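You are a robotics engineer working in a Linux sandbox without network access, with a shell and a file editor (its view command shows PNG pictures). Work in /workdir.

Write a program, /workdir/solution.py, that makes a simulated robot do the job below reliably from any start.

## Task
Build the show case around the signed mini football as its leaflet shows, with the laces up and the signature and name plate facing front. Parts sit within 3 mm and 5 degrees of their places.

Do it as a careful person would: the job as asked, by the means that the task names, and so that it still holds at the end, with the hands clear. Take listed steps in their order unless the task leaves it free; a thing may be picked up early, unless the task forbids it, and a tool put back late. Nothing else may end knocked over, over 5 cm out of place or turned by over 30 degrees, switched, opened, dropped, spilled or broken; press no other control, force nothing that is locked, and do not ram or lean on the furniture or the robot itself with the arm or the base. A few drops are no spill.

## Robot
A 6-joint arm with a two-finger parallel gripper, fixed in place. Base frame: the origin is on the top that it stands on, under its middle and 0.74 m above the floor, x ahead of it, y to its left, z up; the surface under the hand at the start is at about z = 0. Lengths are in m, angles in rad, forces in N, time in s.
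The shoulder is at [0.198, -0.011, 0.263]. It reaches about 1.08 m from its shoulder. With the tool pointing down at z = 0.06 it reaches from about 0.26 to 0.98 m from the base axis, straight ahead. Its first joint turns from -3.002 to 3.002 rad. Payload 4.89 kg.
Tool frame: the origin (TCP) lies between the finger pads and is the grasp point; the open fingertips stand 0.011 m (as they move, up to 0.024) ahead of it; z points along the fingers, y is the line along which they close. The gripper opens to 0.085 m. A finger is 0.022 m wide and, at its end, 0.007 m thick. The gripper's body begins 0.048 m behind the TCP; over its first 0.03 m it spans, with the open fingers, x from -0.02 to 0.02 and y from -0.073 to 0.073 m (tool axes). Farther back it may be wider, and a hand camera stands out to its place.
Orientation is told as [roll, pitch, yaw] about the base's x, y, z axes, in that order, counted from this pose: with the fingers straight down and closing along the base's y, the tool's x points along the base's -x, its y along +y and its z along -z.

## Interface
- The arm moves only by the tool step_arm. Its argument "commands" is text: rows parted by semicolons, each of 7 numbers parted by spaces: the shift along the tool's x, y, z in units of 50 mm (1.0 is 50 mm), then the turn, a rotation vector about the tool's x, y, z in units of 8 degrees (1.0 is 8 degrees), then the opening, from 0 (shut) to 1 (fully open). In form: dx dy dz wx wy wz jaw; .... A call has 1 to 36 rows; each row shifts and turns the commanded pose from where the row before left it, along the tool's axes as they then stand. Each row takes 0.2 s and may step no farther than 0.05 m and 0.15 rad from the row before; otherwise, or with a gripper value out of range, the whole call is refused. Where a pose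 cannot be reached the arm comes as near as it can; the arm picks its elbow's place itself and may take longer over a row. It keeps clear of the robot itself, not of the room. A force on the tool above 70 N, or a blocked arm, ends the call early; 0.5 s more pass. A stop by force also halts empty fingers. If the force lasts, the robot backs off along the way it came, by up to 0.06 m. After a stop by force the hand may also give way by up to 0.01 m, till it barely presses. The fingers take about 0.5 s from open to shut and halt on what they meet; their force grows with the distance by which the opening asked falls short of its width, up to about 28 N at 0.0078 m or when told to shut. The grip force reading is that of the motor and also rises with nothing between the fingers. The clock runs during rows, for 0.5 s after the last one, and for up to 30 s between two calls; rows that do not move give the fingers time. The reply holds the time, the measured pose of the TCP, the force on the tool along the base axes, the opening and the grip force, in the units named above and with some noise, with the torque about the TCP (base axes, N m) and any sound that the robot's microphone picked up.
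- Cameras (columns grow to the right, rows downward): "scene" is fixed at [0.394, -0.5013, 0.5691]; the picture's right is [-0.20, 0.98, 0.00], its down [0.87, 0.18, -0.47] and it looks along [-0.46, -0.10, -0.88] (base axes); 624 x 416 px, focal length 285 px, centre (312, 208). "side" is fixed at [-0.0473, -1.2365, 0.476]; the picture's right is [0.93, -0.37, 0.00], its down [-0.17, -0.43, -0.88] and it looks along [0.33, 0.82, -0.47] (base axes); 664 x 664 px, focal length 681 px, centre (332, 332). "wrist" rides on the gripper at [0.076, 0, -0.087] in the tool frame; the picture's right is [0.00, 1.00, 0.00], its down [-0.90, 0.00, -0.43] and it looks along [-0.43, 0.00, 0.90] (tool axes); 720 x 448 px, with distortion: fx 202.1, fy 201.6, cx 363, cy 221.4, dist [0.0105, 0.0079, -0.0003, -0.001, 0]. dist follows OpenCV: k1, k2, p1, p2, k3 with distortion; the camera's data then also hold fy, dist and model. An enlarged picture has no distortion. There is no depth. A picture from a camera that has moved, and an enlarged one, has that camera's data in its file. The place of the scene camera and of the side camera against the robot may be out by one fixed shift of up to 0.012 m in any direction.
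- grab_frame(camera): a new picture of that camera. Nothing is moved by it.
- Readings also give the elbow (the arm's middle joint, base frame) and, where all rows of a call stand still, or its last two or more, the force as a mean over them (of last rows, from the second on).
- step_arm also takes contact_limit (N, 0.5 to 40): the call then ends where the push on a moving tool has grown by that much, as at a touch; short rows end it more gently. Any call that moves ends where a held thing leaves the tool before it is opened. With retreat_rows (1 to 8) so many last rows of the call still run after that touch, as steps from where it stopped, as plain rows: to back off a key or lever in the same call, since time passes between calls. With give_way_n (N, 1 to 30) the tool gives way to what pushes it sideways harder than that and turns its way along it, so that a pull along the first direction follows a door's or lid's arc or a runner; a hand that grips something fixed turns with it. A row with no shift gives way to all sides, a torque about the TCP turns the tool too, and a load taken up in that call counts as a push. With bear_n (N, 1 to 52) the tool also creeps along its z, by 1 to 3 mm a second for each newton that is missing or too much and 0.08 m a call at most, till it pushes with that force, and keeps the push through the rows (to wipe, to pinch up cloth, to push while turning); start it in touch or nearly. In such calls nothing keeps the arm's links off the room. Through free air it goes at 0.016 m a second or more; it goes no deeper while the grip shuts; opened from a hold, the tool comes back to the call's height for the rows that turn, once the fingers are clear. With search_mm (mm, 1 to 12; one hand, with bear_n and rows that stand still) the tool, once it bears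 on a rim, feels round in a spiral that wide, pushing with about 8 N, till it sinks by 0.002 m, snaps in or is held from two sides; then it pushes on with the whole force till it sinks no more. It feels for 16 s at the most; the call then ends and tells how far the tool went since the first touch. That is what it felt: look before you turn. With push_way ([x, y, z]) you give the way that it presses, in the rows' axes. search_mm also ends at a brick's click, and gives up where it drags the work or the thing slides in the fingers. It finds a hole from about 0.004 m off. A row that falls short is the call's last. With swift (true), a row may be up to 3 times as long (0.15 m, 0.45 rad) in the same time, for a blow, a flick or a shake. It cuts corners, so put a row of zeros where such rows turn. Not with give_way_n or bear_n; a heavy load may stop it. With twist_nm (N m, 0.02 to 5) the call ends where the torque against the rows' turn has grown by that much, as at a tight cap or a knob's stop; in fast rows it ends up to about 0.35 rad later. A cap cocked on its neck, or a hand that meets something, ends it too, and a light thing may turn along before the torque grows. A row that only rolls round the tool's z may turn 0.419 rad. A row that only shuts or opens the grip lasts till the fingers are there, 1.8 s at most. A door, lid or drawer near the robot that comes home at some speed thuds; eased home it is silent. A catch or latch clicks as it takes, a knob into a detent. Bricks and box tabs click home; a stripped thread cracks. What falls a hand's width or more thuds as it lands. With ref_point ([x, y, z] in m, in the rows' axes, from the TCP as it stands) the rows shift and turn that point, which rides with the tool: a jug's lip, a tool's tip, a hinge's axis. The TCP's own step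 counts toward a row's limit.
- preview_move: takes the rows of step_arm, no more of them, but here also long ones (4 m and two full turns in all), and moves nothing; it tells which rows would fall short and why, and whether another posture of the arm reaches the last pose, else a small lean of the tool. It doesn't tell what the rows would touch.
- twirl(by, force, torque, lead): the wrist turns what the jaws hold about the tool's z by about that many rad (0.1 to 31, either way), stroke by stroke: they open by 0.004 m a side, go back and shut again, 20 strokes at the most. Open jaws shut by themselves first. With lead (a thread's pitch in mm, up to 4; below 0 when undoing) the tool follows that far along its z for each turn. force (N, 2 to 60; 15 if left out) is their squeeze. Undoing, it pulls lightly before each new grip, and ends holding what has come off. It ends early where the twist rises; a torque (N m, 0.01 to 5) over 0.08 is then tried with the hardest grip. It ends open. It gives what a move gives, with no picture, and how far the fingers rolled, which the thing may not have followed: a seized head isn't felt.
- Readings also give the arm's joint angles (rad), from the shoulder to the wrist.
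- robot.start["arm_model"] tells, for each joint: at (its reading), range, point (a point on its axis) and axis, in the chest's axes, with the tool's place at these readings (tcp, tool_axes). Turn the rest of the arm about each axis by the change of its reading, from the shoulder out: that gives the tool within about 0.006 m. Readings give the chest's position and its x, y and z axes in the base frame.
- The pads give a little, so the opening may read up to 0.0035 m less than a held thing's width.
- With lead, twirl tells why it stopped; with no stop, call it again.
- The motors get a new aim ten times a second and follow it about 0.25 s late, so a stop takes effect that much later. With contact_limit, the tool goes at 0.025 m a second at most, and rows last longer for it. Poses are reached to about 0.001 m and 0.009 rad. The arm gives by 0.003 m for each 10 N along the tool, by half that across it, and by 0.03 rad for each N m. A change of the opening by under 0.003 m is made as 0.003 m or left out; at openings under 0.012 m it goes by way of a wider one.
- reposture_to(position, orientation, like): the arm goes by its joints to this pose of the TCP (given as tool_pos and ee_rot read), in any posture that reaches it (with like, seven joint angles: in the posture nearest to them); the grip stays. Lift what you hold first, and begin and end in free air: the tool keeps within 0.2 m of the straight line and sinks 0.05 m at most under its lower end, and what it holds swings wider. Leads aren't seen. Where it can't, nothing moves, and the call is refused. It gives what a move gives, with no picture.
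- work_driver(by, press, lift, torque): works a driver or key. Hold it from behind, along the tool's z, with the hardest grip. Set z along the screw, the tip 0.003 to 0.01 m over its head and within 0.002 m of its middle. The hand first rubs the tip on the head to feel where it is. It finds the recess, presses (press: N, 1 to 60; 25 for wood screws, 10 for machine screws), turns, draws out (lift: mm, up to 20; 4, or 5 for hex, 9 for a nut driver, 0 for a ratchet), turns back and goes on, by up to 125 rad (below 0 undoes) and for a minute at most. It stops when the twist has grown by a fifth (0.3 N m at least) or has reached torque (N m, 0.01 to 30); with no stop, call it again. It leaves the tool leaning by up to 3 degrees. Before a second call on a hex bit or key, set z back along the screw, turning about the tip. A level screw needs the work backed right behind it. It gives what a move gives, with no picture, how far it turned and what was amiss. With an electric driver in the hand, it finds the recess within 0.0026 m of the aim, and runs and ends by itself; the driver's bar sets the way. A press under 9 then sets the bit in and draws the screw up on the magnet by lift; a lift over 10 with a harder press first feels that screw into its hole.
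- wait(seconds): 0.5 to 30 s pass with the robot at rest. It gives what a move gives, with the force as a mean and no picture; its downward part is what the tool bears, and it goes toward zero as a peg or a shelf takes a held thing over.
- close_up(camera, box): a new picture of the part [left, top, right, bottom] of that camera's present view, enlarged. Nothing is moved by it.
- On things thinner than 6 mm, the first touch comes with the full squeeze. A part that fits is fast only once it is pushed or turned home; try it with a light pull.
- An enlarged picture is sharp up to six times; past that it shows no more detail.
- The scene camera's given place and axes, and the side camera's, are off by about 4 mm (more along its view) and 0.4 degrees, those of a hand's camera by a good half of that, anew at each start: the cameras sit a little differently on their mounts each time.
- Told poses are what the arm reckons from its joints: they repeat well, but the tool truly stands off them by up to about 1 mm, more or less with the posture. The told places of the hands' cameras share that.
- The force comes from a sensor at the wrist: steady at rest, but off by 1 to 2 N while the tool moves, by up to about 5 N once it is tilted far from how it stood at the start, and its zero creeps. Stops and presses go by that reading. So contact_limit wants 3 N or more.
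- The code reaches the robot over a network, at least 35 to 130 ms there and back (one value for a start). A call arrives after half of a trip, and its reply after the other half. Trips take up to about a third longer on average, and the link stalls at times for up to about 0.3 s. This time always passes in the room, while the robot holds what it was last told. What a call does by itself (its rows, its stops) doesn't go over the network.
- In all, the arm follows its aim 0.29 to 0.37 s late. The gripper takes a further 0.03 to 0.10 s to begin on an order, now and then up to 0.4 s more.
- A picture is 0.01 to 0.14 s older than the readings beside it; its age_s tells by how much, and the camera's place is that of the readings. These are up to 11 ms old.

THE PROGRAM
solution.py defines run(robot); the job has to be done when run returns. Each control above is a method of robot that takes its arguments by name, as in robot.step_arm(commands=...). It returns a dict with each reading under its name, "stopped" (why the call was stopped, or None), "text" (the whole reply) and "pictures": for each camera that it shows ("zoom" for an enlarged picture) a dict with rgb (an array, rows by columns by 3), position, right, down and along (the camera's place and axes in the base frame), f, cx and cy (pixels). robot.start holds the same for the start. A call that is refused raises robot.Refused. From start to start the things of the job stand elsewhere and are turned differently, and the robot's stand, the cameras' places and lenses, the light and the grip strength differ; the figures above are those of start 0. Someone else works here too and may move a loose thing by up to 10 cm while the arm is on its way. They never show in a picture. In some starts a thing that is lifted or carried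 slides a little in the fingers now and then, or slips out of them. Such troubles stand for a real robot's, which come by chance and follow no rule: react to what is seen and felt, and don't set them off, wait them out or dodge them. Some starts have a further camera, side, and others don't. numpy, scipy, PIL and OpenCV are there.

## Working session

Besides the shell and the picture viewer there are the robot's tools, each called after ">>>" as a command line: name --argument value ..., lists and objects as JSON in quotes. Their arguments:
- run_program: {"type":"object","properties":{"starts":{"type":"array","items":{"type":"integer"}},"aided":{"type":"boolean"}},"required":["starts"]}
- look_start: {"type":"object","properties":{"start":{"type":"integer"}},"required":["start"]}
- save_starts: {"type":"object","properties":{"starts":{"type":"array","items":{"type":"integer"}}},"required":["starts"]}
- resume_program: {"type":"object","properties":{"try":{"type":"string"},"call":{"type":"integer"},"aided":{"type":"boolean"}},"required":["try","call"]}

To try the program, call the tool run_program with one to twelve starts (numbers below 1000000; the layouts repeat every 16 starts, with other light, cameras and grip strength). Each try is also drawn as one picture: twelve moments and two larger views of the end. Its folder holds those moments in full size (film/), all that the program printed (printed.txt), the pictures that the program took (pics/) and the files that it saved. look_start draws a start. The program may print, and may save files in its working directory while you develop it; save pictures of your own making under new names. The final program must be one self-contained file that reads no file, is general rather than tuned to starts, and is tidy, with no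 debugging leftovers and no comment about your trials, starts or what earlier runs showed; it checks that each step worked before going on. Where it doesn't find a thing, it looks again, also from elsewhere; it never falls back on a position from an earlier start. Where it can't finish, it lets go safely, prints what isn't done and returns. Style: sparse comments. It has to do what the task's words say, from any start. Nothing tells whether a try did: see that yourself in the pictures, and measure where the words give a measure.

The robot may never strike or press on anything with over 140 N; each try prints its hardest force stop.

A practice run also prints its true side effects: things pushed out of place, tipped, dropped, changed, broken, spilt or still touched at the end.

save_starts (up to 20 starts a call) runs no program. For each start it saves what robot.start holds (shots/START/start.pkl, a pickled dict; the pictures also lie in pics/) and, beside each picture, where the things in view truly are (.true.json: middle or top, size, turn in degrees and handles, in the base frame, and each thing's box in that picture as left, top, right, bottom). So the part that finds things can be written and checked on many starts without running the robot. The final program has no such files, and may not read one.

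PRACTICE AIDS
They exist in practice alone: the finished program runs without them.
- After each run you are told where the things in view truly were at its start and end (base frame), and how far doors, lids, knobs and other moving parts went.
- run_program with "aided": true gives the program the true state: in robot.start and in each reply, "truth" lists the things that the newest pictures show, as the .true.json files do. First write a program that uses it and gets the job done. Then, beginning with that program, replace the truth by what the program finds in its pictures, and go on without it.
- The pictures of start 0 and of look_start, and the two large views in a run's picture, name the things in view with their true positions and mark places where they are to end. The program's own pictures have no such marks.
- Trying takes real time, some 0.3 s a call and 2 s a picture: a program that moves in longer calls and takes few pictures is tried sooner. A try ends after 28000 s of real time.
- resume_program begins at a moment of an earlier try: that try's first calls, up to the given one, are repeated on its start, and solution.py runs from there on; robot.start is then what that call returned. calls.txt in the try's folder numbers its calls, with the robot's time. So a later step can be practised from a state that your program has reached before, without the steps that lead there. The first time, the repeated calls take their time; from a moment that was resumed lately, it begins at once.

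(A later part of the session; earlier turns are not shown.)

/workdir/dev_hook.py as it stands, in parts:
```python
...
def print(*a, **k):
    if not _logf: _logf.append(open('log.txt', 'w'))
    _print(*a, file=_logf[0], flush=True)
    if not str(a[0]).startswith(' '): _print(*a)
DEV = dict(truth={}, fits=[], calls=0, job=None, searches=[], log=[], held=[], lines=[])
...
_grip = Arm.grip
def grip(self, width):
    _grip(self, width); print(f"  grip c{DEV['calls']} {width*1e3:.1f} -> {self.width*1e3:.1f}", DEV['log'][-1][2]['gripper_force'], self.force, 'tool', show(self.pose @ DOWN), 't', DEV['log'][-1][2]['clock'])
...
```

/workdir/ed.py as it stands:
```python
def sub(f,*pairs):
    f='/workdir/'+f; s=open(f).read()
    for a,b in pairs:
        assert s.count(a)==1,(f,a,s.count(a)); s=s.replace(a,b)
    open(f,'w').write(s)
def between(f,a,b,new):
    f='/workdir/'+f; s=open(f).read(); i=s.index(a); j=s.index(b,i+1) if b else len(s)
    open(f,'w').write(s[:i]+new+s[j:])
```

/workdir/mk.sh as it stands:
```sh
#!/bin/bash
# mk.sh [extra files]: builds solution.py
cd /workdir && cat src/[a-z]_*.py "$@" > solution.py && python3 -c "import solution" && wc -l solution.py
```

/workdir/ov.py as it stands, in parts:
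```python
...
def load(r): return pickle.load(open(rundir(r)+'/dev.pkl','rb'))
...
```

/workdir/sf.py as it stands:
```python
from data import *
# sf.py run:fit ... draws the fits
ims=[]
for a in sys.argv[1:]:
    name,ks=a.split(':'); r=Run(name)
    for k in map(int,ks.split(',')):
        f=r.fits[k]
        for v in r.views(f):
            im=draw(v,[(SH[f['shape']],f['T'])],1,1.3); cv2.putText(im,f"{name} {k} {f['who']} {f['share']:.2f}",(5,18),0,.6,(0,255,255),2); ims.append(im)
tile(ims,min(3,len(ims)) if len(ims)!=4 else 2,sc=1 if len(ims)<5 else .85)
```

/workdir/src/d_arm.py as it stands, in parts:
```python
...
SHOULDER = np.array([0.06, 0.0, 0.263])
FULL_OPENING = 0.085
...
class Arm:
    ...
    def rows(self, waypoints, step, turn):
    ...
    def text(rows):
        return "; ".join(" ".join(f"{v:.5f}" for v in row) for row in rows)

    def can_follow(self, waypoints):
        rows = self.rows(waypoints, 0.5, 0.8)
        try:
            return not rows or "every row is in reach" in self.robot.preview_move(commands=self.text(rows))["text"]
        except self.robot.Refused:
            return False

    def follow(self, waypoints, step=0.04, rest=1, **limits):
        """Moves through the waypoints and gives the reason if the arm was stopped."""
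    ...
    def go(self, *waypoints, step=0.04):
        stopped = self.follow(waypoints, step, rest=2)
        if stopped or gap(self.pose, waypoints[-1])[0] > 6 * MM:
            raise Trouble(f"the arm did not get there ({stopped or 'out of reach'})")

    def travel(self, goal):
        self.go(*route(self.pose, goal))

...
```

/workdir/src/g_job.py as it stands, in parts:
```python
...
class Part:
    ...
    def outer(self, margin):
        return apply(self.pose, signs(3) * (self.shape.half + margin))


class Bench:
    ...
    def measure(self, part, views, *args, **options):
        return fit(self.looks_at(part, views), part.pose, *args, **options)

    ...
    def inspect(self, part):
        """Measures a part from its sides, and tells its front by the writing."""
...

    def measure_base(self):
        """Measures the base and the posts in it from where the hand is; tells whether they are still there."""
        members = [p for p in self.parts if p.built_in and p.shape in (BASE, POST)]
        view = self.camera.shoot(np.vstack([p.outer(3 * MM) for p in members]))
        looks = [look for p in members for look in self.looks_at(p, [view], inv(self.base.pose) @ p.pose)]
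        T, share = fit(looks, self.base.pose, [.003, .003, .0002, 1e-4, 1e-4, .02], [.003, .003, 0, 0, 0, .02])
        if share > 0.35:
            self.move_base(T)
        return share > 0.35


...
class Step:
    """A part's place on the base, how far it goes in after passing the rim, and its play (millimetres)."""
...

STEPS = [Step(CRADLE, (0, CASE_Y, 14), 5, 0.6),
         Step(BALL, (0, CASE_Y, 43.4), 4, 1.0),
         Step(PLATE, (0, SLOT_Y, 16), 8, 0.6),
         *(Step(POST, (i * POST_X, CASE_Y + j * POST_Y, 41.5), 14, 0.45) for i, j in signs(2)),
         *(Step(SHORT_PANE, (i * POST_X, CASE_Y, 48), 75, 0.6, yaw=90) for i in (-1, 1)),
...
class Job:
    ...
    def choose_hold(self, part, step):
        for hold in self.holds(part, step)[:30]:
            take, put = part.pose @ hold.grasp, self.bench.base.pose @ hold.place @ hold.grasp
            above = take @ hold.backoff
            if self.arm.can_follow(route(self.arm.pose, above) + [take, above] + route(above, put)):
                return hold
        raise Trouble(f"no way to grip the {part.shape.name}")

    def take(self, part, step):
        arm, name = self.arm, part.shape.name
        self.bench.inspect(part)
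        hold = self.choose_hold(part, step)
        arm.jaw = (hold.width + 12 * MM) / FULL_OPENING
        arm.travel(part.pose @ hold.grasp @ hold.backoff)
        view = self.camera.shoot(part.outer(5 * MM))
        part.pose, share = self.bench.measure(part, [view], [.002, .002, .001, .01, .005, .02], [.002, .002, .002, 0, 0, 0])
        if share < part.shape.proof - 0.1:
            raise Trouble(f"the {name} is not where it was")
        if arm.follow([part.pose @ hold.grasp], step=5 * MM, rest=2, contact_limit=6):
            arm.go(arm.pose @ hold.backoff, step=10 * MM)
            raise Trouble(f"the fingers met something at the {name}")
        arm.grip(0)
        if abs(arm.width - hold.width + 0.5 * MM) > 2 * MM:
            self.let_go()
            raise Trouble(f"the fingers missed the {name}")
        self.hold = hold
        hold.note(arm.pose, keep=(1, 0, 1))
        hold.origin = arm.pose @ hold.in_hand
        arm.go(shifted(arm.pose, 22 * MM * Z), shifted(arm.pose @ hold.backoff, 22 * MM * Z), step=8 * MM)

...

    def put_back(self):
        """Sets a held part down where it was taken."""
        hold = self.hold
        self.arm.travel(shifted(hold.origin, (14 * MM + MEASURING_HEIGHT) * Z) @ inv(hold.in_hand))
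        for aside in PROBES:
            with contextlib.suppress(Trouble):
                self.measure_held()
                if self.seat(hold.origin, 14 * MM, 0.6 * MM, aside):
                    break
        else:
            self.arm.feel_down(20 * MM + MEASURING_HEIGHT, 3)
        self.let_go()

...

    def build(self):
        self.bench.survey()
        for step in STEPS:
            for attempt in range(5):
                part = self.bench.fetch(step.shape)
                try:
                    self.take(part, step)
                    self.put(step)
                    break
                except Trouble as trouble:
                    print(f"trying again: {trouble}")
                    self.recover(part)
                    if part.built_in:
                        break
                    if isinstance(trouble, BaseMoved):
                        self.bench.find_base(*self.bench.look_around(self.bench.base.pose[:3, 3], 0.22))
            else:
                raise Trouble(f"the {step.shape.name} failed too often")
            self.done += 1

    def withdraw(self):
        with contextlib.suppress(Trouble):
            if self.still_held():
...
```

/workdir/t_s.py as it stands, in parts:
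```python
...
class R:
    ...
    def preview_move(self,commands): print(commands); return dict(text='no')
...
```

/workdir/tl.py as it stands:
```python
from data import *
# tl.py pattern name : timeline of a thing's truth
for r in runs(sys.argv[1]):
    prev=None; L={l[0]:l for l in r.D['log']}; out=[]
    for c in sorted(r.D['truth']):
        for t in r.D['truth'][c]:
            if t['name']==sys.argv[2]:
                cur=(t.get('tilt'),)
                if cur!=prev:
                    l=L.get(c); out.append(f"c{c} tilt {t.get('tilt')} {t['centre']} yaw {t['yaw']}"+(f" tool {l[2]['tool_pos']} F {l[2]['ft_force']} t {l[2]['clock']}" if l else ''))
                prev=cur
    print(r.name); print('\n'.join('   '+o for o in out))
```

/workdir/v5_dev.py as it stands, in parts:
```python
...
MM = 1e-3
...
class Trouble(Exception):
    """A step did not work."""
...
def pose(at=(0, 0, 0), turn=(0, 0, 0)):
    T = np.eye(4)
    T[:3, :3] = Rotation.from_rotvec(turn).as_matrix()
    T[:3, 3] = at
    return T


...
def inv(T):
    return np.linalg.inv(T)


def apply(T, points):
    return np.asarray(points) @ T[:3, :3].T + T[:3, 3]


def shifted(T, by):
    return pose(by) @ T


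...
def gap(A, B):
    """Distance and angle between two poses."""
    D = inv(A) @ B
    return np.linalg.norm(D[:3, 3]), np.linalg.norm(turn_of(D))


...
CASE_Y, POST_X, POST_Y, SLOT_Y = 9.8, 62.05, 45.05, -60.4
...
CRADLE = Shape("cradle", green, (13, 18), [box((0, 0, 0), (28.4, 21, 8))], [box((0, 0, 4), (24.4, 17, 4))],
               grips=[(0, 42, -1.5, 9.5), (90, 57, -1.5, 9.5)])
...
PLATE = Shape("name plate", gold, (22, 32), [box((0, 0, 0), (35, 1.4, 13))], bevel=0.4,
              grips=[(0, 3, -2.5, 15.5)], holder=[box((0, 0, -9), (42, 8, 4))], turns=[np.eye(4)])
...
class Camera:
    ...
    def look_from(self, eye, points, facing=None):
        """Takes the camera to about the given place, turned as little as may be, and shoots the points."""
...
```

View /workdir/pics/m.png

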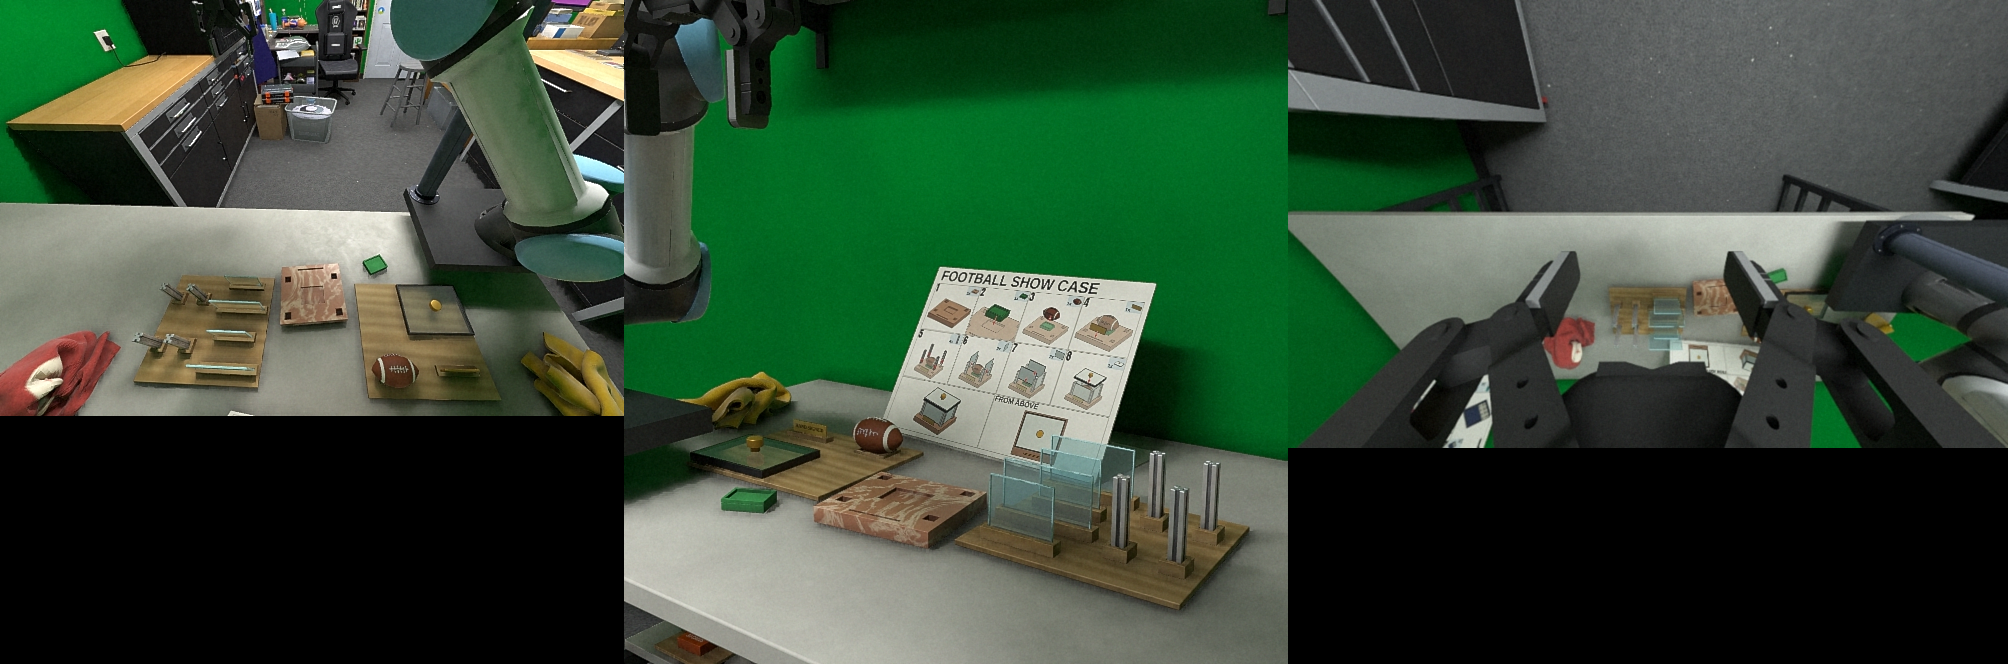

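```bash
cd /workdir && python3 -c "
import pickle,glob
for s in sorted(glob.glob('shots/*/start.pkl'),key=lambda s:int(s.split('/')[1]))[16:]:
    d=pickle.load(open(s,'rb')); print(s.split('/')[1],d['tool_pos'],d['joint angles'][:2],end=' | ')
"; ls shots; grep -c . runs/014_start29/log.txt; grep PREVIEW runs/019_start14/log.txt | cut -c1-150 | head -5
```

```text
0
1
10
11
12
13
14
15
2
3
4
5
6
7
8
9
22
  PREVIEW 38 would fall short: row 3 (row 3: the arm would meet the robot's body; short by 0.19 m and 0.0 rad; no clear posture reaches the last pose 
  PREVIEW 39 would fall short: row 3 (row 3: the arm would meet the robot's body; short by 0.177 m and 0.0 rad; no clear posture reaches the last pose
  PREVIEW 40 would fall short: row 4 (row 4: the arm would meet the robot's body; short by 0.162 m and 0.0 rad; no clear posture reaches the last pose
  PREVIEW 41 would fall short: row 4 (row 4: the arm would meet the robot's body; short by 0.142 m and 0.0 rad; no clear posture reaches the last pose
  PREVIEW 42 would fall short: row 4 (row 4: the arm would meet the robot's body; short by 0.124 m and 0.0 rad; no clear posture reaches the last pose
```

>>> save_starts --starts '[29,45,61,19,35,51,17,1001,20045]'

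```text
shots/29: start.pkl, pics/000_scene.true.json, pics/000_wrist.true.json, pics/000_side.true.json
shots/45: start.pkl, pics/000_scene.true.json, pics/000_wrist.true.json, pics/000_side.true.json
shots/61: start.pkl, pics/000_scene.true.json, pics/000_wrist.true.json, pics/000_side.true.json
shots/19: start.pkl, pics/000_scene.true.json, pics/000_wrist.true.json, pics/000_side.true.json
shots/35: start.pkl, pics/000_scene.true.json, pics/000_wrist.true.json, pics/000_side.true.json
shots/51: start.pkl, pics/000_scene.true.json, pics/000_wrist.true.json, pics/000_side.true.json
shots/17: start.pkl, pics/000_scene.true.json, pics/000_wrist.true.json, pics/000_side.true.json
shots/1001: start.pkl, pics/000_scene.true.json, pics/000_wrist.true.json, pics/000_side.true.json
shots/20045: start.pkl, pics/000_scene.true.json, pics/000_wrist.true.json, pics/000_side.true.json
```

```bash
cd /workdir && python3 -c "
import pickle,glob
for s in sorted(glob.glob('shots/*/start.pkl'),key=lambda s:int(s.split('/')[1]))[16:]:
    d=pickle.load(open(s,'rb')); n=int(s.split('/')[1]); print(n,n%16,d['tool_pos'],d['joint angles'][:2])
"
```

```text
17 1 [0.441, -0.4473, 0.3147] [-1.096, 0.236]
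19 3 [0.4592, -0.3321, 0.3034] [-0.955, 0.086]
29 13 [0.4603, -0.2871, 0.2527] [-0.897, 0.075]
35 3 [0.0115, -0.6268, 0.2661] [-1.864, 0.368]
45 13 [0.1519, -0.4711, 0.2737] [-1.662, 0.021]
51 3 [0.3681, -0.4613, 0.2883] [-1.225, 0.18]
61 13 [0.0363, -0.5314, 0.2992] [-1.871, 0.119]
1001 9 [0.1891, -0.4401, 0.3054] [-1.581, -0.065]
20045 13 [0.5637, -0.2695, 0.2978] [-0.728, 0.209]
```

```bash
cd /workdir && cat > dev_try.py <<'E'

def run(robot):
    arm = Arm(robot); A = arm.pose
    def pan(a): return pose(SHOULDER) @ pose(turn=a * Z) @ pose(-SHOULDER) @ A
    for name, W in dict(pan=[pan(a) for a in np.arange(1, 7) * .1], pan1=[pan(.1)], down=[shifted(A, -.1 * Z)], x=[shifted(A, .05 * X)], y=[shifted(A, -.05 * Y)], y2=[shifted(A, .05 * Y)],
                        line=[shifted(A, (.4, 0, -.15))], xs=[shifted(A, .05 * k * X) for k in range(1, 8)]).items():
        print(name, robot.preview_move(commands=arm.text(arm.rows(W, .5, .8)))['text'][:200])
E
./mk.sh dev_try.py
```

```text
1221 solution.py
```

>>> run_program --starts '[13]' --aided true

```text
start 13: the program ran to its end; ended at 1 s after 8 calls; force stops 0; side effects: none; picture: runs/021_start13/film.png
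truly, at the start (base frame, m): show case base middle [0.197, -0.511, 0.011], turned -84.0 degrees; ball cradle middle [0.11, -0.333, 0.008], turned -65.0 degrees; signed mini football middle [0.353, -0.338, 0.035], turned -89.0 degrees; grooved post middle [0.225, -0.785, 0.054], turned -90.0 degrees; grooved post middle [0.225, -0.847, 0.054], turned -90.0 degrees; grooved post middle [0.325, -0.785, 0.054], turned -90.0 degrees; grooved post middle [0.325, -0.847, 0.054], turned -90.0 degrees; long clear pane middle [0.364, -0.683, 0.046], turned -90.0 degrees; short clear pane middle [0.19, -0.683, 0.046], turned -90.0 degrees; short clear pane middle [0.306, -0.683, 0.046], turned -90.0 degrees; long clear pane middle [0.248, -0.683, 0.046], turned -90.0 degrees; show case lid middle [0.226, -0.214, 0.025], turned -89.0 degrees; name plate middle [0.348, -0.203, 0.022], turned -89.0 degrees
truly, at the end (base frame, m): show case base middle [0.197, -0.511, 0.011], turned -84.0 degrees; ball cradle middle [0.11, -0.333, 0.008], turned -65.0 degrees; signed mini football middle [0.353, -0.338, 0.035], turned -89.0 degrees; grooved post middle [0.225, -0.785, 0.054], turned -90.0 degrees; grooved post middle [0.225, -0.847, 0.054], turned -90.0 degrees; grooved post middle [0.325, -0.785, 0.054], turned -90.0 degrees; grooved post middle [0.325, -0.847, 0.054], turned -90.0 degrees; long clear pane middle [0.364, -0.683, 0.046], turned -90.0 degrees; short clear pane middle [0.19, -0.683, 0.046], turned -90.0 degrees; short clear pane middle [0.306, -0.683, 0.046], turned -90.0 degrees; long clear pane middle [0.248, -0.683, 0.046], turned -90.0 degrees; show case lid middle [0.226, -0.214, 0.025], turned -89.0 degrees; name plate middle [0.348, -0.203, 0.022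], turned -89.0 degrees
pan every row is in reach
pan1 every row is in reach
down would fall short: row 1 (row 1: the arm would meet the robot's body; short by 0.094 m and 0.0 rad; no clear posture reaches the last pose from here)
x would fall short: row 1 (row 1: the arm would meet the robot's body; short by 0.042 m and 0.0 rad; no clear posture reaches the last pose from here; it does with the tool turned by [0.0, 0.524, 0.0] r
y would fall short: row 1 (row 1: joint 3 at its end (1 is at the shoulder); short by 0.027 m and 0.0 rad; no clear posture reaches the last pose from here)
y2 would fall short: row 1 (row 1: the arm would meet the robot's body; short by 0.049 m and 0.0 rad; no clear posture reaches the last pose from here)
line would fall short: row 1 (row 1: the arm would meet the robot's body; short by 0.423 m and 0.0 rad; another posture of the arm reaches the last pose)
xs would fall short: row 1, 2, 3, 4, 5, 6, 7 (row 1: the arm would meet the robot's body; short by 0.042 m and 0.0 rad; another posture of the arm reaches the last pose)
```

```bash
cd /workdir && python3 - <<'E'
from ed import *
sub('src/d_arm.py',('''    def grip(self, width):''','''    def come_forward(self):
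        """Swings the arm on its first joint until it is well clear of the camera mast behind it."""
        turn = pose(SHOULDER) @ pose(turn=math.copysign(0.1, -self.pose[1, 3]) * Z) @ pose(-SHOULDER)
        waypoints = [self.pose]
        while waypoints[-1][0, 3] < 0.12:
            waypoints.append(turn @ waypoints[-1])
        if len(waypoints) > 1 and self.can_follow(waypoints):
            self.go(*waypoints)

    def grip(self, width):'''))
sub('src/g_job.py',('''    def build(self):
''','''    def build(self):
        self.arm.come_forward()
'''))
E
./mk.sh dev_hook.py
```

```text
1318 solution.py
```

>>> run_program --starts '[13]' --aided true

```text
start 13: the program ran to its end; ended at 887 s after 766 calls; force stops 0; side effects: none; picture: runs/022_start13/film.png
truly, at the start (base frame, m): show case base middle [0.197, -0.511, 0.011], turned -84.0 degrees; ball cradle middle [0.11, -0.333, 0.008], turned -65.0 degrees; signed mini football middle [0.353, -0.338, 0.035], turned -89.0 degrees; grooved post middle [0.225, -0.785, 0.054], turned -90.0 degrees; grooved post middle [0.225, -0.847, 0.054], turned -90.0 degrees; grooved post middle [0.325, -0.785, 0.054], turned -90.0 degrees; grooved post middle [0.325, -0.847, 0.054], turned -90.0 degrees; long clear pane middle [0.364, -0.683, 0.046], turned -90.0 degrees; short clear pane middle [0.19, -0.683, 0.046], turned -90.0 degrees; short clear pane middle [0.306, -0.683, 0.046], turned -90.0 degrees; long clear pane middle [0.248, -0.683, 0.046], turned -90.0 degrees; show case lid middle [0.226, -0.214, 0.025], turned -89.0 degrees; name plate middle [0.348, -0.203, 0.022], turned -89.0 degrees
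truly, at the end (base frame, m): show case base middle [0.197, -0.511, 0.011], turned -84.0 degrees; ball cradle middle [0.206, -0.51, 0.025], turned -84.0 degrees; signed mini football middle [0.207, -0.511, 0.054], turned -84.0 degrees; grooved post middle [0.258, -0.567, 0.053], turned -84.0 degrees; grooved post middle [0.245, -0.444, 0.053], turned -83.0 degrees; grooved post middle [0.155, -0.454, 0.053], turned -84.0 degrees; grooved post middle [0.169, -0.577, 0.053], turned -174.0 degrees; long clear pane middle [0.162, -0.516, 0.059], turned -84.0 degrees; short clear pane middle [0.199, -0.449, 0.059], turned -174.0 degrees; short clear pane middle [0.213, -0.571, 0.059], turned -174.0 degrees; long clear pane middle [0.251, -0.506, 0.059], turned -84.0 degrees; show case lid middle [0.208, -0.51, 0.105], turned -83.0 degrees; name plate middle [0.137, -0.517, 0.027], turned -84.0 degrees; pane board middle [0.276, -0.745, 0.012], turned -90.0 degrees; football board middle [0.279, -0.265, 0.009], turned -89.0 degrees; leaflet middle [0.544, -0.462, 0.133], turned -96.0 degrees
trying again: the post is not where it was
the show case is built
```

```bash
cd /workdir && python3 sm.py '022_*'
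```

```text
022_start13 764 n=12 worst short pane 1.5mm 0deg tilt 0 
     crad. foot. plat. post. post. post.<the post is not where it was> post. sp. sp.... lp. lp. lid.
```

```bash
cd /workdir && python3 - <<'E'
from ed import *
sub('src/g_job.py',('''    def measure_base(self):''','''    def lean(self, part, place):
        """How far a part leans about its foot, seen from above."""
        eye = np.r_[apply(part.pose, -0.04 * Y)[:2], 0.3]
        view = self.camera.look_from(eye, part.outer(8 * MM))
        self.measure_base()
        part.pose = self.base.pose @ place
        foot = part.pose @ pose(-part.shape.half[2] * Z)
        T, share = self.measure(part, [view], [.001, .0003, .0005, .2, .003, .01], [0, 0, 0, .18, 0, 0], foot)
        return gap(T, part.pose)[1] if share > 0.45 else math.inf

    def measure_base(self):'''),
('''    def take(self, part, step):
        arm, name = self.arm, part.shape.name
        self.bench.inspect(part)
        hold = self.choose_hold(part, step)
        arm.jaw = (hold.width + 12 * MM) / FULL_OPENING
        arm.travel(part.pose @ hold.grasp @ hold.backoff)
        view''','''    def approach(self, hold):
        self.arm.jaw = (hold.width + 12 * MM) / FULL_OPENING
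        self.arm.travel(hold.part.pose @ hold.grasp @ hold.backoff)

    def close_on(self, hold):
        arm, name = self.arm, hold.part.shape.name
        if arm.follow([hold.part.pose @ hold.grasp], step=5 * MM, rest=2, contact_limit=6):
            arm.go(arm.pose @ hold.backoff, step=10 * MM)
            raise Trouble(f"the fingers met something at the {name}")
        arm.grip(0)
        if abs(arm.width - hold.width + 0.5 * MM) > 2 * MM:
            self.let_go()
            raise Trouble(f"the fingers missed the {name}")

    def take(self, part, step):
        arm = self.arm
        self.bench.inspect(part)
        hold = self.choose_hold(part, step)
        self.approach(hold)
        view'''),
('''            raise Trouble(f"the {name} is not where it was")
        if arm.follow([part.pose @ hold.grasp], step=5 * MM, rest=2, contact_limit=6):
            arm.go(arm.pose @ hold.backoff, step=10 * MM)
            raise Trouble(f"the fingers met something at the {name}")
        arm.grip(0)
        if abs(arm.width - hold.width + 0.5 * MM) > 2 * MM:
            self.let_go()
            raise Trouble(f"the fingers missed the {name}")
''','''            raise Trouble(f"the {part.shape.name} is not where it was")
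        self.close_on(hold)
'''),
('''    def put_back(self):''','''    def straighten_plate(self):
        """The name plate has play in its slot and may tip; a pinch sets it upright again."""
        part = next(p for p in self.bench.parts if p.shape is PLATE)
        for attempt in range(3):
            with contextlib.suppress(Trouble):
                if self.bench.lean(part, PLATE_STEP.place) < math.radians(2.8):
                    return
                hold = self.choose_hold(part, PLATE_STEP)
                self.approach(hold)
                self.close_on(hold)
                self.let_go()
        print("the name plate may not stand upright")

    def put_back(self):'''),
('''STEPS = [Step(CRADLE''','''PLATE_STEP = Step(PLATE, (0, SLOT_Y, 16), 8, 0.6)
STEPS = [Step(CRADLE'''),
('''         Step(PLATE, (0, SLOT_Y, 16), 8, 0.6),
''','''         PLATE_STEP,
'''),
('''            self.done += 1
''','''            self.done += 1
            if step in STEPS[3:-2]:
                self.straighten_plate()
'''))
E
cat > dev_tilt.py <<'E'

_let = Job.let_go
def let_go(self):
    if self.hold and self.hold.part.shape is PLATE and not DEV.get('tilted'):
        DEV['tilted'] = 1
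        foot = self.arm.pose @ self.hold.in_hand @ pose(-9 * MM * Z)
        self.arm.follow([foot @ pose(turn=-0.13 * X) @ inv(foot) @ self.arm.pose], rest=2)
        self.check = lambda part, place: (setattr(part, 'built_in', True), setattr(part, 'pose', self.bench.base.pose @ place), delattr(self, 'check'))
    _let(self)
Job.let_go = let_go
del STEPS[7:]
E
./mk.sh dev_hook.py dev_tilt.py
```

```text
1362 solution.py
```

>>> run_program --starts '[7]' --aided true

```text
start 7: the program ran to its end; ended at 477 s after 391 calls; force stops 0; side effects: none; picture: runs/023_start7/film.png
truly, at the start (base frame, m): show case base middle [0.264, -0.412, 0.011], turned -9.0 degrees; ball cradle middle [0.051, -0.53, 0.008], turned 160.0 degrees; signed mini football middle [0.363, -0.218, 0.035], turned -83.0 degrees; grooved post middle [0.225, -0.685, 0.054], turned -90.0 degrees; grooved post middle [0.225, -0.747, 0.054], turned -90.0 degrees; grooved post middle [0.325, -0.685, 0.054], turned -90.0 degrees; grooved post middle [0.325, -0.747, 0.054], turned -90.0 degrees; long clear pane middle [0.364, -0.583, 0.046], turned -90.0 degrees; short clear pane middle [0.19, -0.583, 0.046], turned -90.0 degrees; short clear pane middle [0.306, -0.583, 0.046], turned -90.0 degrees; long clear pane middle [0.248, -0.583, 0.046], turned -90.0 degrees; show case lid middle [0.225, -0.107, 0.025], turned -83.0 degrees; name plate middle [0.345, -0.084, 0.022], turned -83.0 degrees; leaflet middle [0.531, -0.357, 0.133], turned -89.0 degrees; football board middle [0.283, -0.152, 0.009], turned -83.0 degrees
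truly, at the end (base frame, m): show case base middle [0.264, -0.412, 0.011], turned -9.0 degrees; ball cradle middle [0.266, -0.402, 0.025], turned 171.0 degrees; signed mini football middle [0.266, -0.402, 0.054], turned -9.0 degrees; grooved post middle [0.198, -0.437, 0.053], turned -99.0 degrees; grooved post middle [0.319, -0.457, 0.053], turned -99.0 degrees; grooved post middle [0.212, -0.348, 0.053], turned -99.0 degrees; grooved post middle [0.334, -0.368, 0.053], turned -100.0 degrees; long clear pane middle [0.364, -0.583, 0.046], turned -90.0 degrees; short clear pane middle [0.19, -0.583, 0.046], turned -90.0 degrees; short clear pane middle [0.306, -0.583, 0.046], turned -90.0 degrees; long clear pane middle [0.248, -0.583, 0.046], turned -90.0 degrees; show case lid middle [0.225, -0.107, 0.025], turned -83.0 degrees; name plate middle [0.254, -0.47, 0.027], turned -9.0 degrees; leaflet middle [0.531, -0.357, 0.133], turned -89.0 degrees; football board middle [0.283, -0.152, 0.009], turned -83.0 degrees; pane board middle [0.275, -0.645, 0.012], turned -90.0 degrees
the show case is built
```

```bash
cd /workdir && python3 tl.py '023_*' 'name plate'; ./lg 023_start7 | grep "lean\|plate"
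```

```text
023_start7
   c1 tilt 0 [0.345, -0.084, 0.022] yaw -83.0
   c115 tilt 1 [0.344, -0.084, 0.079] yaw -83.0 tool [0.3448, -0.0839, 0.1015] F [0.1, -0.1, -0.5] t 178.3
   c116 tilt 0 [0.255, -0.47, 0.074] yaw -10.0 tool [0.2547, -0.4699, 0.0963] F [0.2, -0.2, -0.1] t 183.1
   c139 tilt 7 [0.254, -0.47, 0.027] yaw -9.0 tool [0.2551, -0.4671, 0.0489] F [-0.2, 1.4, 5.1] t 207.1
   c140 tilt 8 [0.254, -0.47, 0.027] yaw -9.0 tool [0.255, -0.4671, 0.0489] F [-0.3, -0.3, -0.3] t 209.0
   c188 tilt 0 [0.254, -0.471, 0.027] yaw -9.0 tool [0.2545, -0.4706, 0.0489] F [0.1, 0.2, -0.2] t 266.8
   c189 tilt 8 [0.254, -0.472, 0.027] yaw -9.0 tool [0.2545, -0.4706, 0.0489] F [0.1, 0.0, -0.4] t 268.3
   c198 tilt 0 [0.254, -0.47, 0.027] yaw -9.0 tool [0.254, -0.4701, 0.0483] F [-0.7, -0.2, -0.1] t 280.6
 search8 c34 name plate [(0.57, 344, -85), (0.34, 198, -588), (0.23, 379, 57), (0.16, 416, 72), (0.13, 471, 122), (0.11, 343, 50), (0.07, 314, 126)]
 fit24 c109 inspect name plate 0.99 by [0.6 -0.6 0. ] [0.3 -0. 0.4] -> [344.5 -84. 22. ] [0.3 -0. 97. ] ERR [-0.5 -0. 0. ] yaw -83.0 tilt 0
 fit25 c112 take name plate 1.00 by [-0.2 0.5 0.3] [0. -0. -0.1] -> [344.9 -83.8 22.3] [-0.2 0. -83.1] ERR [-0.1 0.2 0.3] yaw -83.0 tilt 0
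 fit26 c117 measure_held name plate 0.64 by [-0. 0.4 0.5] [0. 0. -0.] -> [254.4 -469.5 75.1] [-0.2 -0.2 -9.5] ERR [-0.6 0.5 1.1] yaw -10.0 tilt 0 slid -0.5 0 [0.64 0.64 0.64 0.67]
 fit44 c184 lean name plate 0.84 by [-0.1 0. -0. ] [-7.6 -0. -0. ] -> [254.5 -469.5 26.8] [-7.7 -0. -9.3] ERR [0.5 0.5 -0.2] yaw -9.0 tilt 8
 fit46 c194 lean name plate 0.75 by [0.4 -0. -0. ] [4. -0. -0.] -> [254.3 -471.5 26.9] [3.9 -0. -9.3] ERR [0.3 0.5 -0.1] yaw -9.0 tilt 8
 fit48 c204 lean name plate 0.88 by [0.3 0. -0. ] [-1.4 0. 0.1] -> [254.3 -470.5 27. ] [-1.5 0. -9.1] ERR [0.3 -0.5 0. ] yaw -9.0 tilt 0
 fit77 c270 lean name plate 0.88 by [0.3 0. -0. ] [-1. 0. 0.2] -> [254.1 -470. 26.8] [-1.1 0. -9.2] ERR [0.1 -0. -0.2] yaw -9.0 tilt 0
```

```bash
cd /workdir && ls runs | tail -3 && grep -n "def lean" -A10 src/g_job.py && ./lg 023_start7 | sed -n '/fit44/,/fit48/p' | cut -c1-190
```

```text
021_start13
022_start13
023_start7
157:    def lean(self, part, place):
158-        """How far a part leans about its foot, seen from above."""
159-        eye = np.r_[apply(part.pose, -0.04 * Y)[:2], 0.3]
160-        view = self.camera.look_from(eye, part.outer(8 * MM))
161-        self.measure_base()
162-        part.pose = self.base.pose @ place
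163-        foot = part.pose @ pose(-part.shape.half[2] * Z)
164-        T, share = self.measure(part, [view], [.001, .0003, .0005, .2, .003, .01], [0, 0, 0, .18, 0, 0], foot)
165-        return gap(T, part.pose)[1] if share > 0.45 else math.inf
166-
167-    def measure_base(self):
 fit44 c184 lean name plate 0.84 by [-0.1 0. -0. ] [-7.6 -0. -0. ] -> [254.5 -469.5 26.8] [-7.7 -0. -9.3] ERR [0.5 0.5 -0.2] yaw -9.0 tilt 8
 grip c188 0.0 -> 2.8 14.9 [0.1 0.2 -0.2] tool [254.5 -470.6 48.9] [0. -0.2 -9.5] t 266.8
 grip c189 12.8 -> 12.8 0.0 [0.1 0. -0.4] tool [254.5 -470.6 48.9] [0. -0.2 -9.5] t 268.3
 fit45 c194 measure_base base 0.93 by [-0.4 0.7 -0. ] [-0. 0. 0.] -> [263.8 -410.9 10.9] [-0.1 0. -9.3] ERR [-0.2 1.1 -0.1] yaw -9.0 tilt 0
 fit46 c194 lean name plate 0.75 by [0.4 -0. -0. ] [4. -0. -0.] -> [254.3 -471.5 26.9] [3.9 -0. -9.3] ERR [0.3 0.5 -0.1] yaw -9.0 tilt 8
 grip c198 0.0 -> 2.8 15.2 [-0.7 -0.2 -0.1] tool [254. -470.1 48.3] [0. 0. -9.4] t 280.6
 grip c199 12.8 -> 12.8 0.1 [-0.6 0.1 0. ] tool [254. -470.1 48.3] [0. 0. -9.4] t 282.1
 fit47 c204 measure_base base 0.92 by [-0.2 -0.3 0. ] [-0. 0. -0.] -> [263.6 -411.1 10.9] [-0.1 0. -9.3] ERR [-0.4 0.9 -0.1] yaw -9.0 tilt 0
 fit48 c204 lean name plate 0.88 by [0.3 0. -0. ] [-1.4 0. 0.1] -> [254.3 -470.5 27. ] [-1.5 0. -9.1] ERR [0.3 -0.5 0. ] yaw -9.0 tilt 0
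```

```bash
cd /workdir && python3 - <<'E'
from ed import *
between('src/g_job.py','    def lean(self','    def measure_base','''    def lean(self, part, place):
        """How far a part leans in its slot, seen from the end that is farther from the robot."""
        along = part.pose[:3, 0] * np.sign(part.pose[:3, 0] @ (part.pose[:3, 3] - SHOULDER))
        view = self.camera.look_from(np.r_[(part.pose[:3, 3] + 0.17 * along)[:2], 0.3], part.outer(8 * MM))
        self.measure_base()
        part.pose = self.base.pose @ place
        T, share = self.measure(part, [view], [.001, .001, .0005, .2, .003, .01], [0, .0015, 0, .18, 0, 0])
        return gap(T, part.pose)[1] if share > 0.45 else math.inf

''')
sub('src/g_job.py',('''        for attempt in range(3):
            with contextlib.suppress(Trouble):
                if self.bench.lean''','''        for attempt in range(5):
            with contextlib.suppress(Trouble):
                if self.bench.lean'''))
E
./mk.sh dev_hook.py dev_tilt.py; sed -i 's/del STEPS\[7:\]/del STEPS[8:]/' dev_tilt.py; ./mk.sh dev_hook.py dev_tilt.py
```

```text
1361 solution.py
1361 solution.py
```

>>> run_program --starts '[12]' --aided true

```text
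start 12: the program ran to its end; ended at 539 s after 472 calls; force stops 0; side effects: none; picture: runs/024_start12/film.png
truly, at the start (base frame, m): show case base middle [0.2, -0.447, 0.011], turned 101.0 degrees; ball cradle middle [0.198, -0.308, 0.017], turned -10.0 degrees; signed mini football middle [0.369, -0.267, 0.035], turned -85.0 degrees; grooved post middle [0.225, -0.735, 0.054], turned -90.0 degrees; grooved post middle [0.225, -0.797, 0.054], turned -90.0 degrees; grooved post middle [0.325, -0.735, 0.054], turned -90.0 degrees; grooved post middle [0.325, -0.797, 0.054], turned -90.0 degrees; long clear pane middle [0.363, -0.633, 0.046], turned -90.0 degrees; short clear pane middle [0.189, -0.633, 0.046], turned -90.0 degrees; short clear pane middle [0.305, -0.633, 0.046], turned -90.0 degrees; long clear pane middle [0.247, -0.633, 0.046], turned -90.0 degrees; show case lid middle [0.234, -0.152, 0.025], turned -85.0 degrees; name plate middle [0.355, -0.133, 0.022], turned -85.0 degrees; pane board middle [0.275, -0.695, 0.012], turned -90.0 degrees; leaflet middle [0.569, -0.38, 0.133], turned -93.0 degrees
truly, at the end (base frame, m): show case base middle [0.2, -0.447, 0.011], turned 101.0 degrees; ball cradle middle [0.191, -0.449, 0.025], turned -79.0 degrees; signed mini football middle [0.191, -0.45, 0.054], turned 101.0 degrees; grooved post middle [0.247, -0.501, 0.053], turned -79.0 degrees; grooved post middle [0.223, -0.38, 0.053], turned -79.0 degrees; grooved post middle [0.159, -0.518, 0.053], turned -79.0 degrees; grooved post middle [0.135, -0.397, 0.053], turned -79.0 degrees; long clear pane middle [0.363, -0.633, 0.046], turned -90.0 degrees; short clear pane middle [0.203, -0.509, 0.059], turned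 -169.0 degrees; short clear pane middle [0.305, -0.633, 0.046], turned -90.0 degrees; long clear pane middle [0.247, -0.633, 0.046], turned -90.0 degrees; show case lid middle [0.234, -0.152, 0.025], turned -85.0 degrees; name plate middle [0.259, -0.436, 0.027], turned 101.0 degrees; pane board middle [0.274, -0.695, 0.012], turned -90.0 degrees; football board middle [0.29, -0.199, 0.009], turned -85.0 degrees; leaflet middle [0.569, -0.38, 0.133], turned -93.0 degrees
trying again: the arm did not get there (stopped in row 5: the held thing left the tool; the commanded pose is now the measured one)
the show case is built
```

```bash
cd /workdir && python3 tl.py '024_*' 'name plate' | tail -6; ./lg 024_start12 | grep "lean"; python3 sf.py 024_start12:$(grep " lean " runs/024_start12/log.txt | head -2 | sed 's/ *fit\([0-9]*\).*/\1/' | paste -sd,)
```

```text
   c1 tilt 0 [0.355, -0.133, 0.022] yaw -85.0
   c117 tilt 1 [0.258, -0.435, 0.075] yaw 101.0 tool [0.2578, -0.4356, 0.0985] F [-0.3, 0.0, -0.2] t 185.2
   c120 tilt 0 [0.26, -0.436, 0.043] yaw 101.0 tool [0.2602, -0.4362, 0.066] F [0.1, 0.6, 0.4] t 187.8
   c137 tilt 7 [0.258, -0.437, 0.027] yaw 101.0 tool [0.2556, -0.4373, 0.05] F [-1.4, 1.5, 6.5] t 203.7
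   c138 tilt 8 [0.258, -0.437, 0.027] yaw 101.0 tool [0.2557, -0.4373, 0.05] F [-0.2, 0.5, 0.0] t 205.5
   c192 tilt 0 [0.259, -0.436, 0.027] yaw 101.0 tool [0.2589, -0.4343, 0.0489] F [-0.1, 0.0, 0.1] t 267.2
 fit44 c188 lean name plate 0.80 by [0.4 -0.9 0. ] [-9.1 0. 0. ] -> [259.5 -434. 27.2] [-9.2 -0. 101.2] ERR [1.5 3. 0.2] yaw 101.0 tilt 8
 fit46 c198 lean name plate 0.92 by [-0.4 0.6 -0.1] [-1. 0. -0.4] -> [258.3 -435.2 27.1] [-1.2 -0. 100.8] ERR [-0.7 0.8 0.1] yaw 101.0 tilt 0
 fit62 c289 lean name plate 0.95 by [-0.3 0.5 -0.1] [-1.2 0. -0.3] -> [258.5 -435.6 27.6] [-1.3 -0. 101. ] ERR [-0.5 0.4 0.6] yaw 101.0 tilt 0
 fit76 c355 lean name plate 0.88 by [-0.4 0.6 -0.1] [-0.3 0. -0.5] -> [258.1 -435.3 27.1] [-0.4 -0. 100.7] ERR [-0.9 0.7 0.1] yaw 101.0 tilt 0
```

View /workdir/pics/m.png

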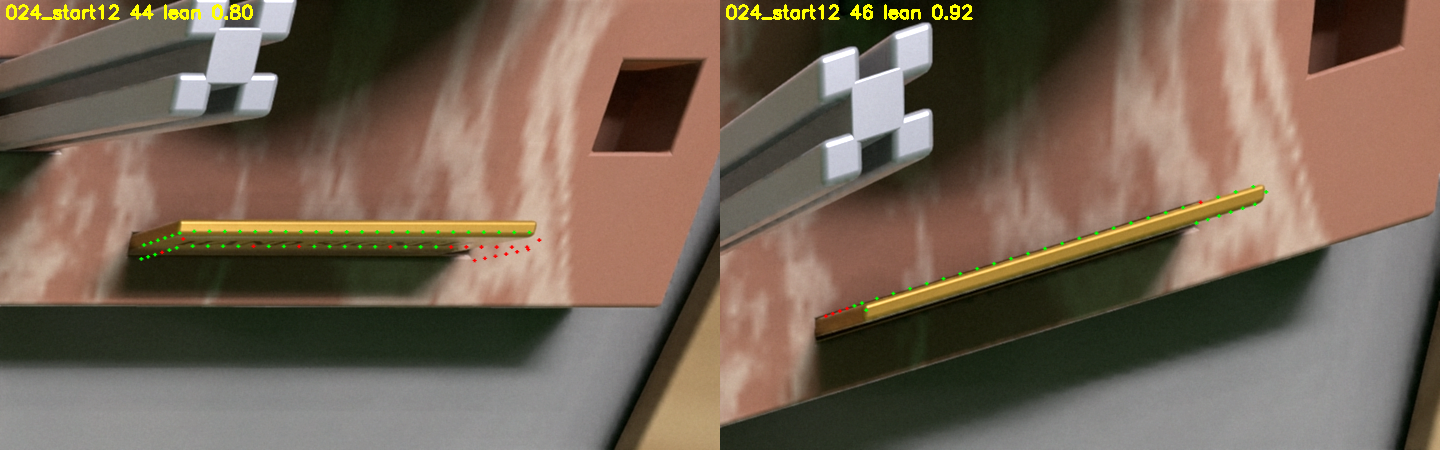

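```bash
cd /workdir; python3 sm.py '024_*'; python3 slides.py '024_*'; ./lg 024_start12 170 | grep -B3 -A3 "fit44 \|fit46 "; ./lg 024_start12 170 | grep -B4 -A12 "STOP"
```

```text
024_start12 470 n=12 worst lid 310.5mm 6deg tilt 0 FAIL 
     crad. foot. plat. post(11). post post[OUT z210] post. post. post(2). sp.
024_start12 held 245 s
   name plate call+2 t+3..10 d=[0. 1. 3.] z 101->98 tilt 1 
   ooved post call+1 t+0..3 d=[ 0. -0. 13.] z 90->164 tilt 0 
   ooved post call+2 t+3..4 d=[-44. -61. 119.] z 165->210 tilt 0 OUT
   ooved post call+2 t+3..7 d=[-0.  0.  3.] z 164->142 tilt 0 
   clear pane call+11 t+16..18 d=[-0.  0.  5.] z 173->172 tilt 0 
 fit41 c183 measure_base base 0.98 by [0. -0. -0.1] [0. -0. 0.] -> [199.8 -447.4 11. ] [-0.2 -0. 101.2] ERR [-0.2 -0.4 -0. ] yaw 101.0 tilt 0
 fit42 c184 check post 0.96 by [0.4 0. -0. ] [0.1 0.2 -0. ] -> [246.7 -501.3 52.6] [0.1 0.1 11.1] ERR [-0.3 -0.3 -0.4] yaw -79.0 tilt 0
 fit43 c188 measure_base base 0.90 by [1.1 0.1 -0. ] [0. -0. -0.] -> [199.5 -446.2 11. ] [-0.2 -0. 101.1] ERR [-0.5 0.8 -0. ] yaw 101.0 tilt 0
 fit44 c188 lean name plate 0.80 by [0.4 -0.9 0. ] [-9.1 0. 0. ] -> [259.5 -434. 27.2] [-9.2 -0. 101.2] ERR [1.5 3. 0.2] yaw 101.0 tilt 8
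 grip c192 0.0 -> 2.8 20.8 [-0.1 0. 0.1] tool [258.9 -434.3 48.9] [0.1 0. -78.9] t 267.2
 grip c193 12.8 -> 12.8 0.0 [-0.1 0.1 0.1] tool [258.9 -434.3 48.8] [0.1 0. -78.9] t 268.6
 fit45 c198 measure_base base 0.81 by [-0.2 -0.1 0.1] [0. -0. 0.1] -> [199.6 -446.5 11.1] [-0.2 -0. 101.2] ERR [-0.4 0.5 0.1] yaw 101.0 tilt 0
 fit46 c198 lean name plate 0.92 by [-0.4 0.6 -0.1] [-1. 0. -0.4] -> [258.3 -435.2 27.1] [-1.2 -0. 100.8] ERR [-0.7 0.8 0.1] yaw 101.0 tilt 0
 fit47 c225 inspect post 0.99 by [-0.4 0.1 0.4] [0.1 -0.1 0.7] -> [324.5 -734.9 53.9] [0.1 -0.1 -0. ] ERR [-0.5 0.1 -0.1] yaw -90.0 tilt 0
 fit48 c228 take post 1.00 by [0.6 -0.3 0.2] [0. 0. -0.] -> [325.1 -735.3 53.7] [0.1 -0.1 -0. ] ERR [0.1 -0.3 -0.3] yaw -90.0 tilt 0
 grip c230 0.0 -> 14.8 25.6 [-0.2 -0.2 0. ] tool [324.4 -735.6 90.3] [0. 0.1 -0.3] t 291.7
 fit46 c198 lean name plate 0.92 by [-0.4 0.6 -0.1] [-1. 0. -0.4] -> [258.3 -435.2 27.1] [-1.2 -0. 100.8] ERR [-0.7 0.8 0.1] yaw 101.0 tilt 0
 fit47 c225 inspect post 0.99 by [-0.4 0.1 0.4] [0.1 -0.1 0.7] -> [324.5 -734.9 53.9] [0.1 -0.1 -0. ] ERR [-0.5 0.1 -0.1] yaw -90.0 tilt 0
 fit48 c228 take post 1.00 by [0.6 -0.3 0.2] [0. 0. -0.] -> [325.1 -735.3 53.7] [0.1 -0.1 -0. ] ERR [0.1 -0.3 -0.3] yaw -90.0 tilt 0
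 grip c230 0.0 -> 14.8 25.6 [-0.2 -0.2 0. ] tool [324.4 -735.6 90.3] [0. 0.1 -0.3] t 291.7
 STOP 232 stopped in row 5: the held thing left the tool; the commanded pose is now the measured one [-0.1, -0.4, 0.3] [0.2782, -0.6759, 0.2099]
 TEXT 232 stopped in row 5: the held thing left the tool; the commanded pose is now the measured one
trying again: the arm did not get there (stopped in row 5: the held thing left the tool; the commanded pose is now the measured one)
 grip c233 10.0 -> 10.0 0.0 [0.3 -0.1 -0.1] tool [277.9 -675.6 210. ] [0.1 0.1 3.1] t 297.7
 search9 c240 long pane [(0.59, 365, -630), (0.53, 247, -633), (0.06, 306, -616), (0.06, 189, -616)]
 search10 c240 short pane [(0.37, 189, -633), (0.35, 247, -622), (0.32, 305, -633), (0.31, 364, -648), (0.28, 365, -619), (0.15, 247, -661)]
 search11 c240 post [(0.54, 325, -735), (0.51, 325, -797), (0.41, 225, -798), (0.24, 290, -512), (0.2, 335, -736), (0.19, 256, -506), (0.19, 241, -802)]
 fit49 c252 inspect post 0.99 by [-0.2 0.5 0.2] [0.1 0.1 -1.5] -> [325.1 -734.6 53.7] [0.1 0.1 -1.3] ERR [-0.9 0.4 -0.3] yaw -91.0 tilt 0
 fit50 c255 take post 1.00 by [0.5 -0.6 0.2] [-0. 0. 0.5] -> [325.6 -735.1 53.7] [0.1 0.1 -0.8] ERR [-0.4 -0.1 -0.3] yaw -91.0 tilt 0
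 grip c257 0.0 -> 15.2 25.8 [0.5 0.6 0.4] tool [325.2 -735.3 91.7] [0.2 0.2 -0.8] t 327.1
 fit51 c260 measure_held post 0.93 by [0. -0.3 -0.3] [0. -0. 0.] -> [157.9 -518.4 106.8] [0.1 0.1 11.3] ERR [-0.1 -0.4 -0.2] yaw -78.0 tilt 0 slid 0.3 0 [0.93 0.93 0.87 0
 fit58 c261 measure_base base 0.86 by [-1. -0.9 0.2] [0. -0. -0.] -> [200.8 -447.3 11.2] [-0.2 -0. 101.2] ERR [0.8 -0.3 0.2] yaw 101.0 tilt 0
 settle True 0 calls, off [0.07 -0.11 0.27] max 0.15 tilt [-0.7 -4. -1.6]
```

```bash
cd /workdir && python3 - <<'E'
from ed import *
sub('src/g_job.py',('''                self.approach(hold)
                self.close_on(hold)
                self.let_go()''','''                self.approach(hold)
                self.bench.measure_base()
                part.pose = self.bench.base.pose @ PLATE_STEP.place
                self.close_on(hold)
                self.let_go()'''))
E
./mk.sh dev_hook.py && cp solution.py v6_dev.py
```

```text
1352 solution.py
```

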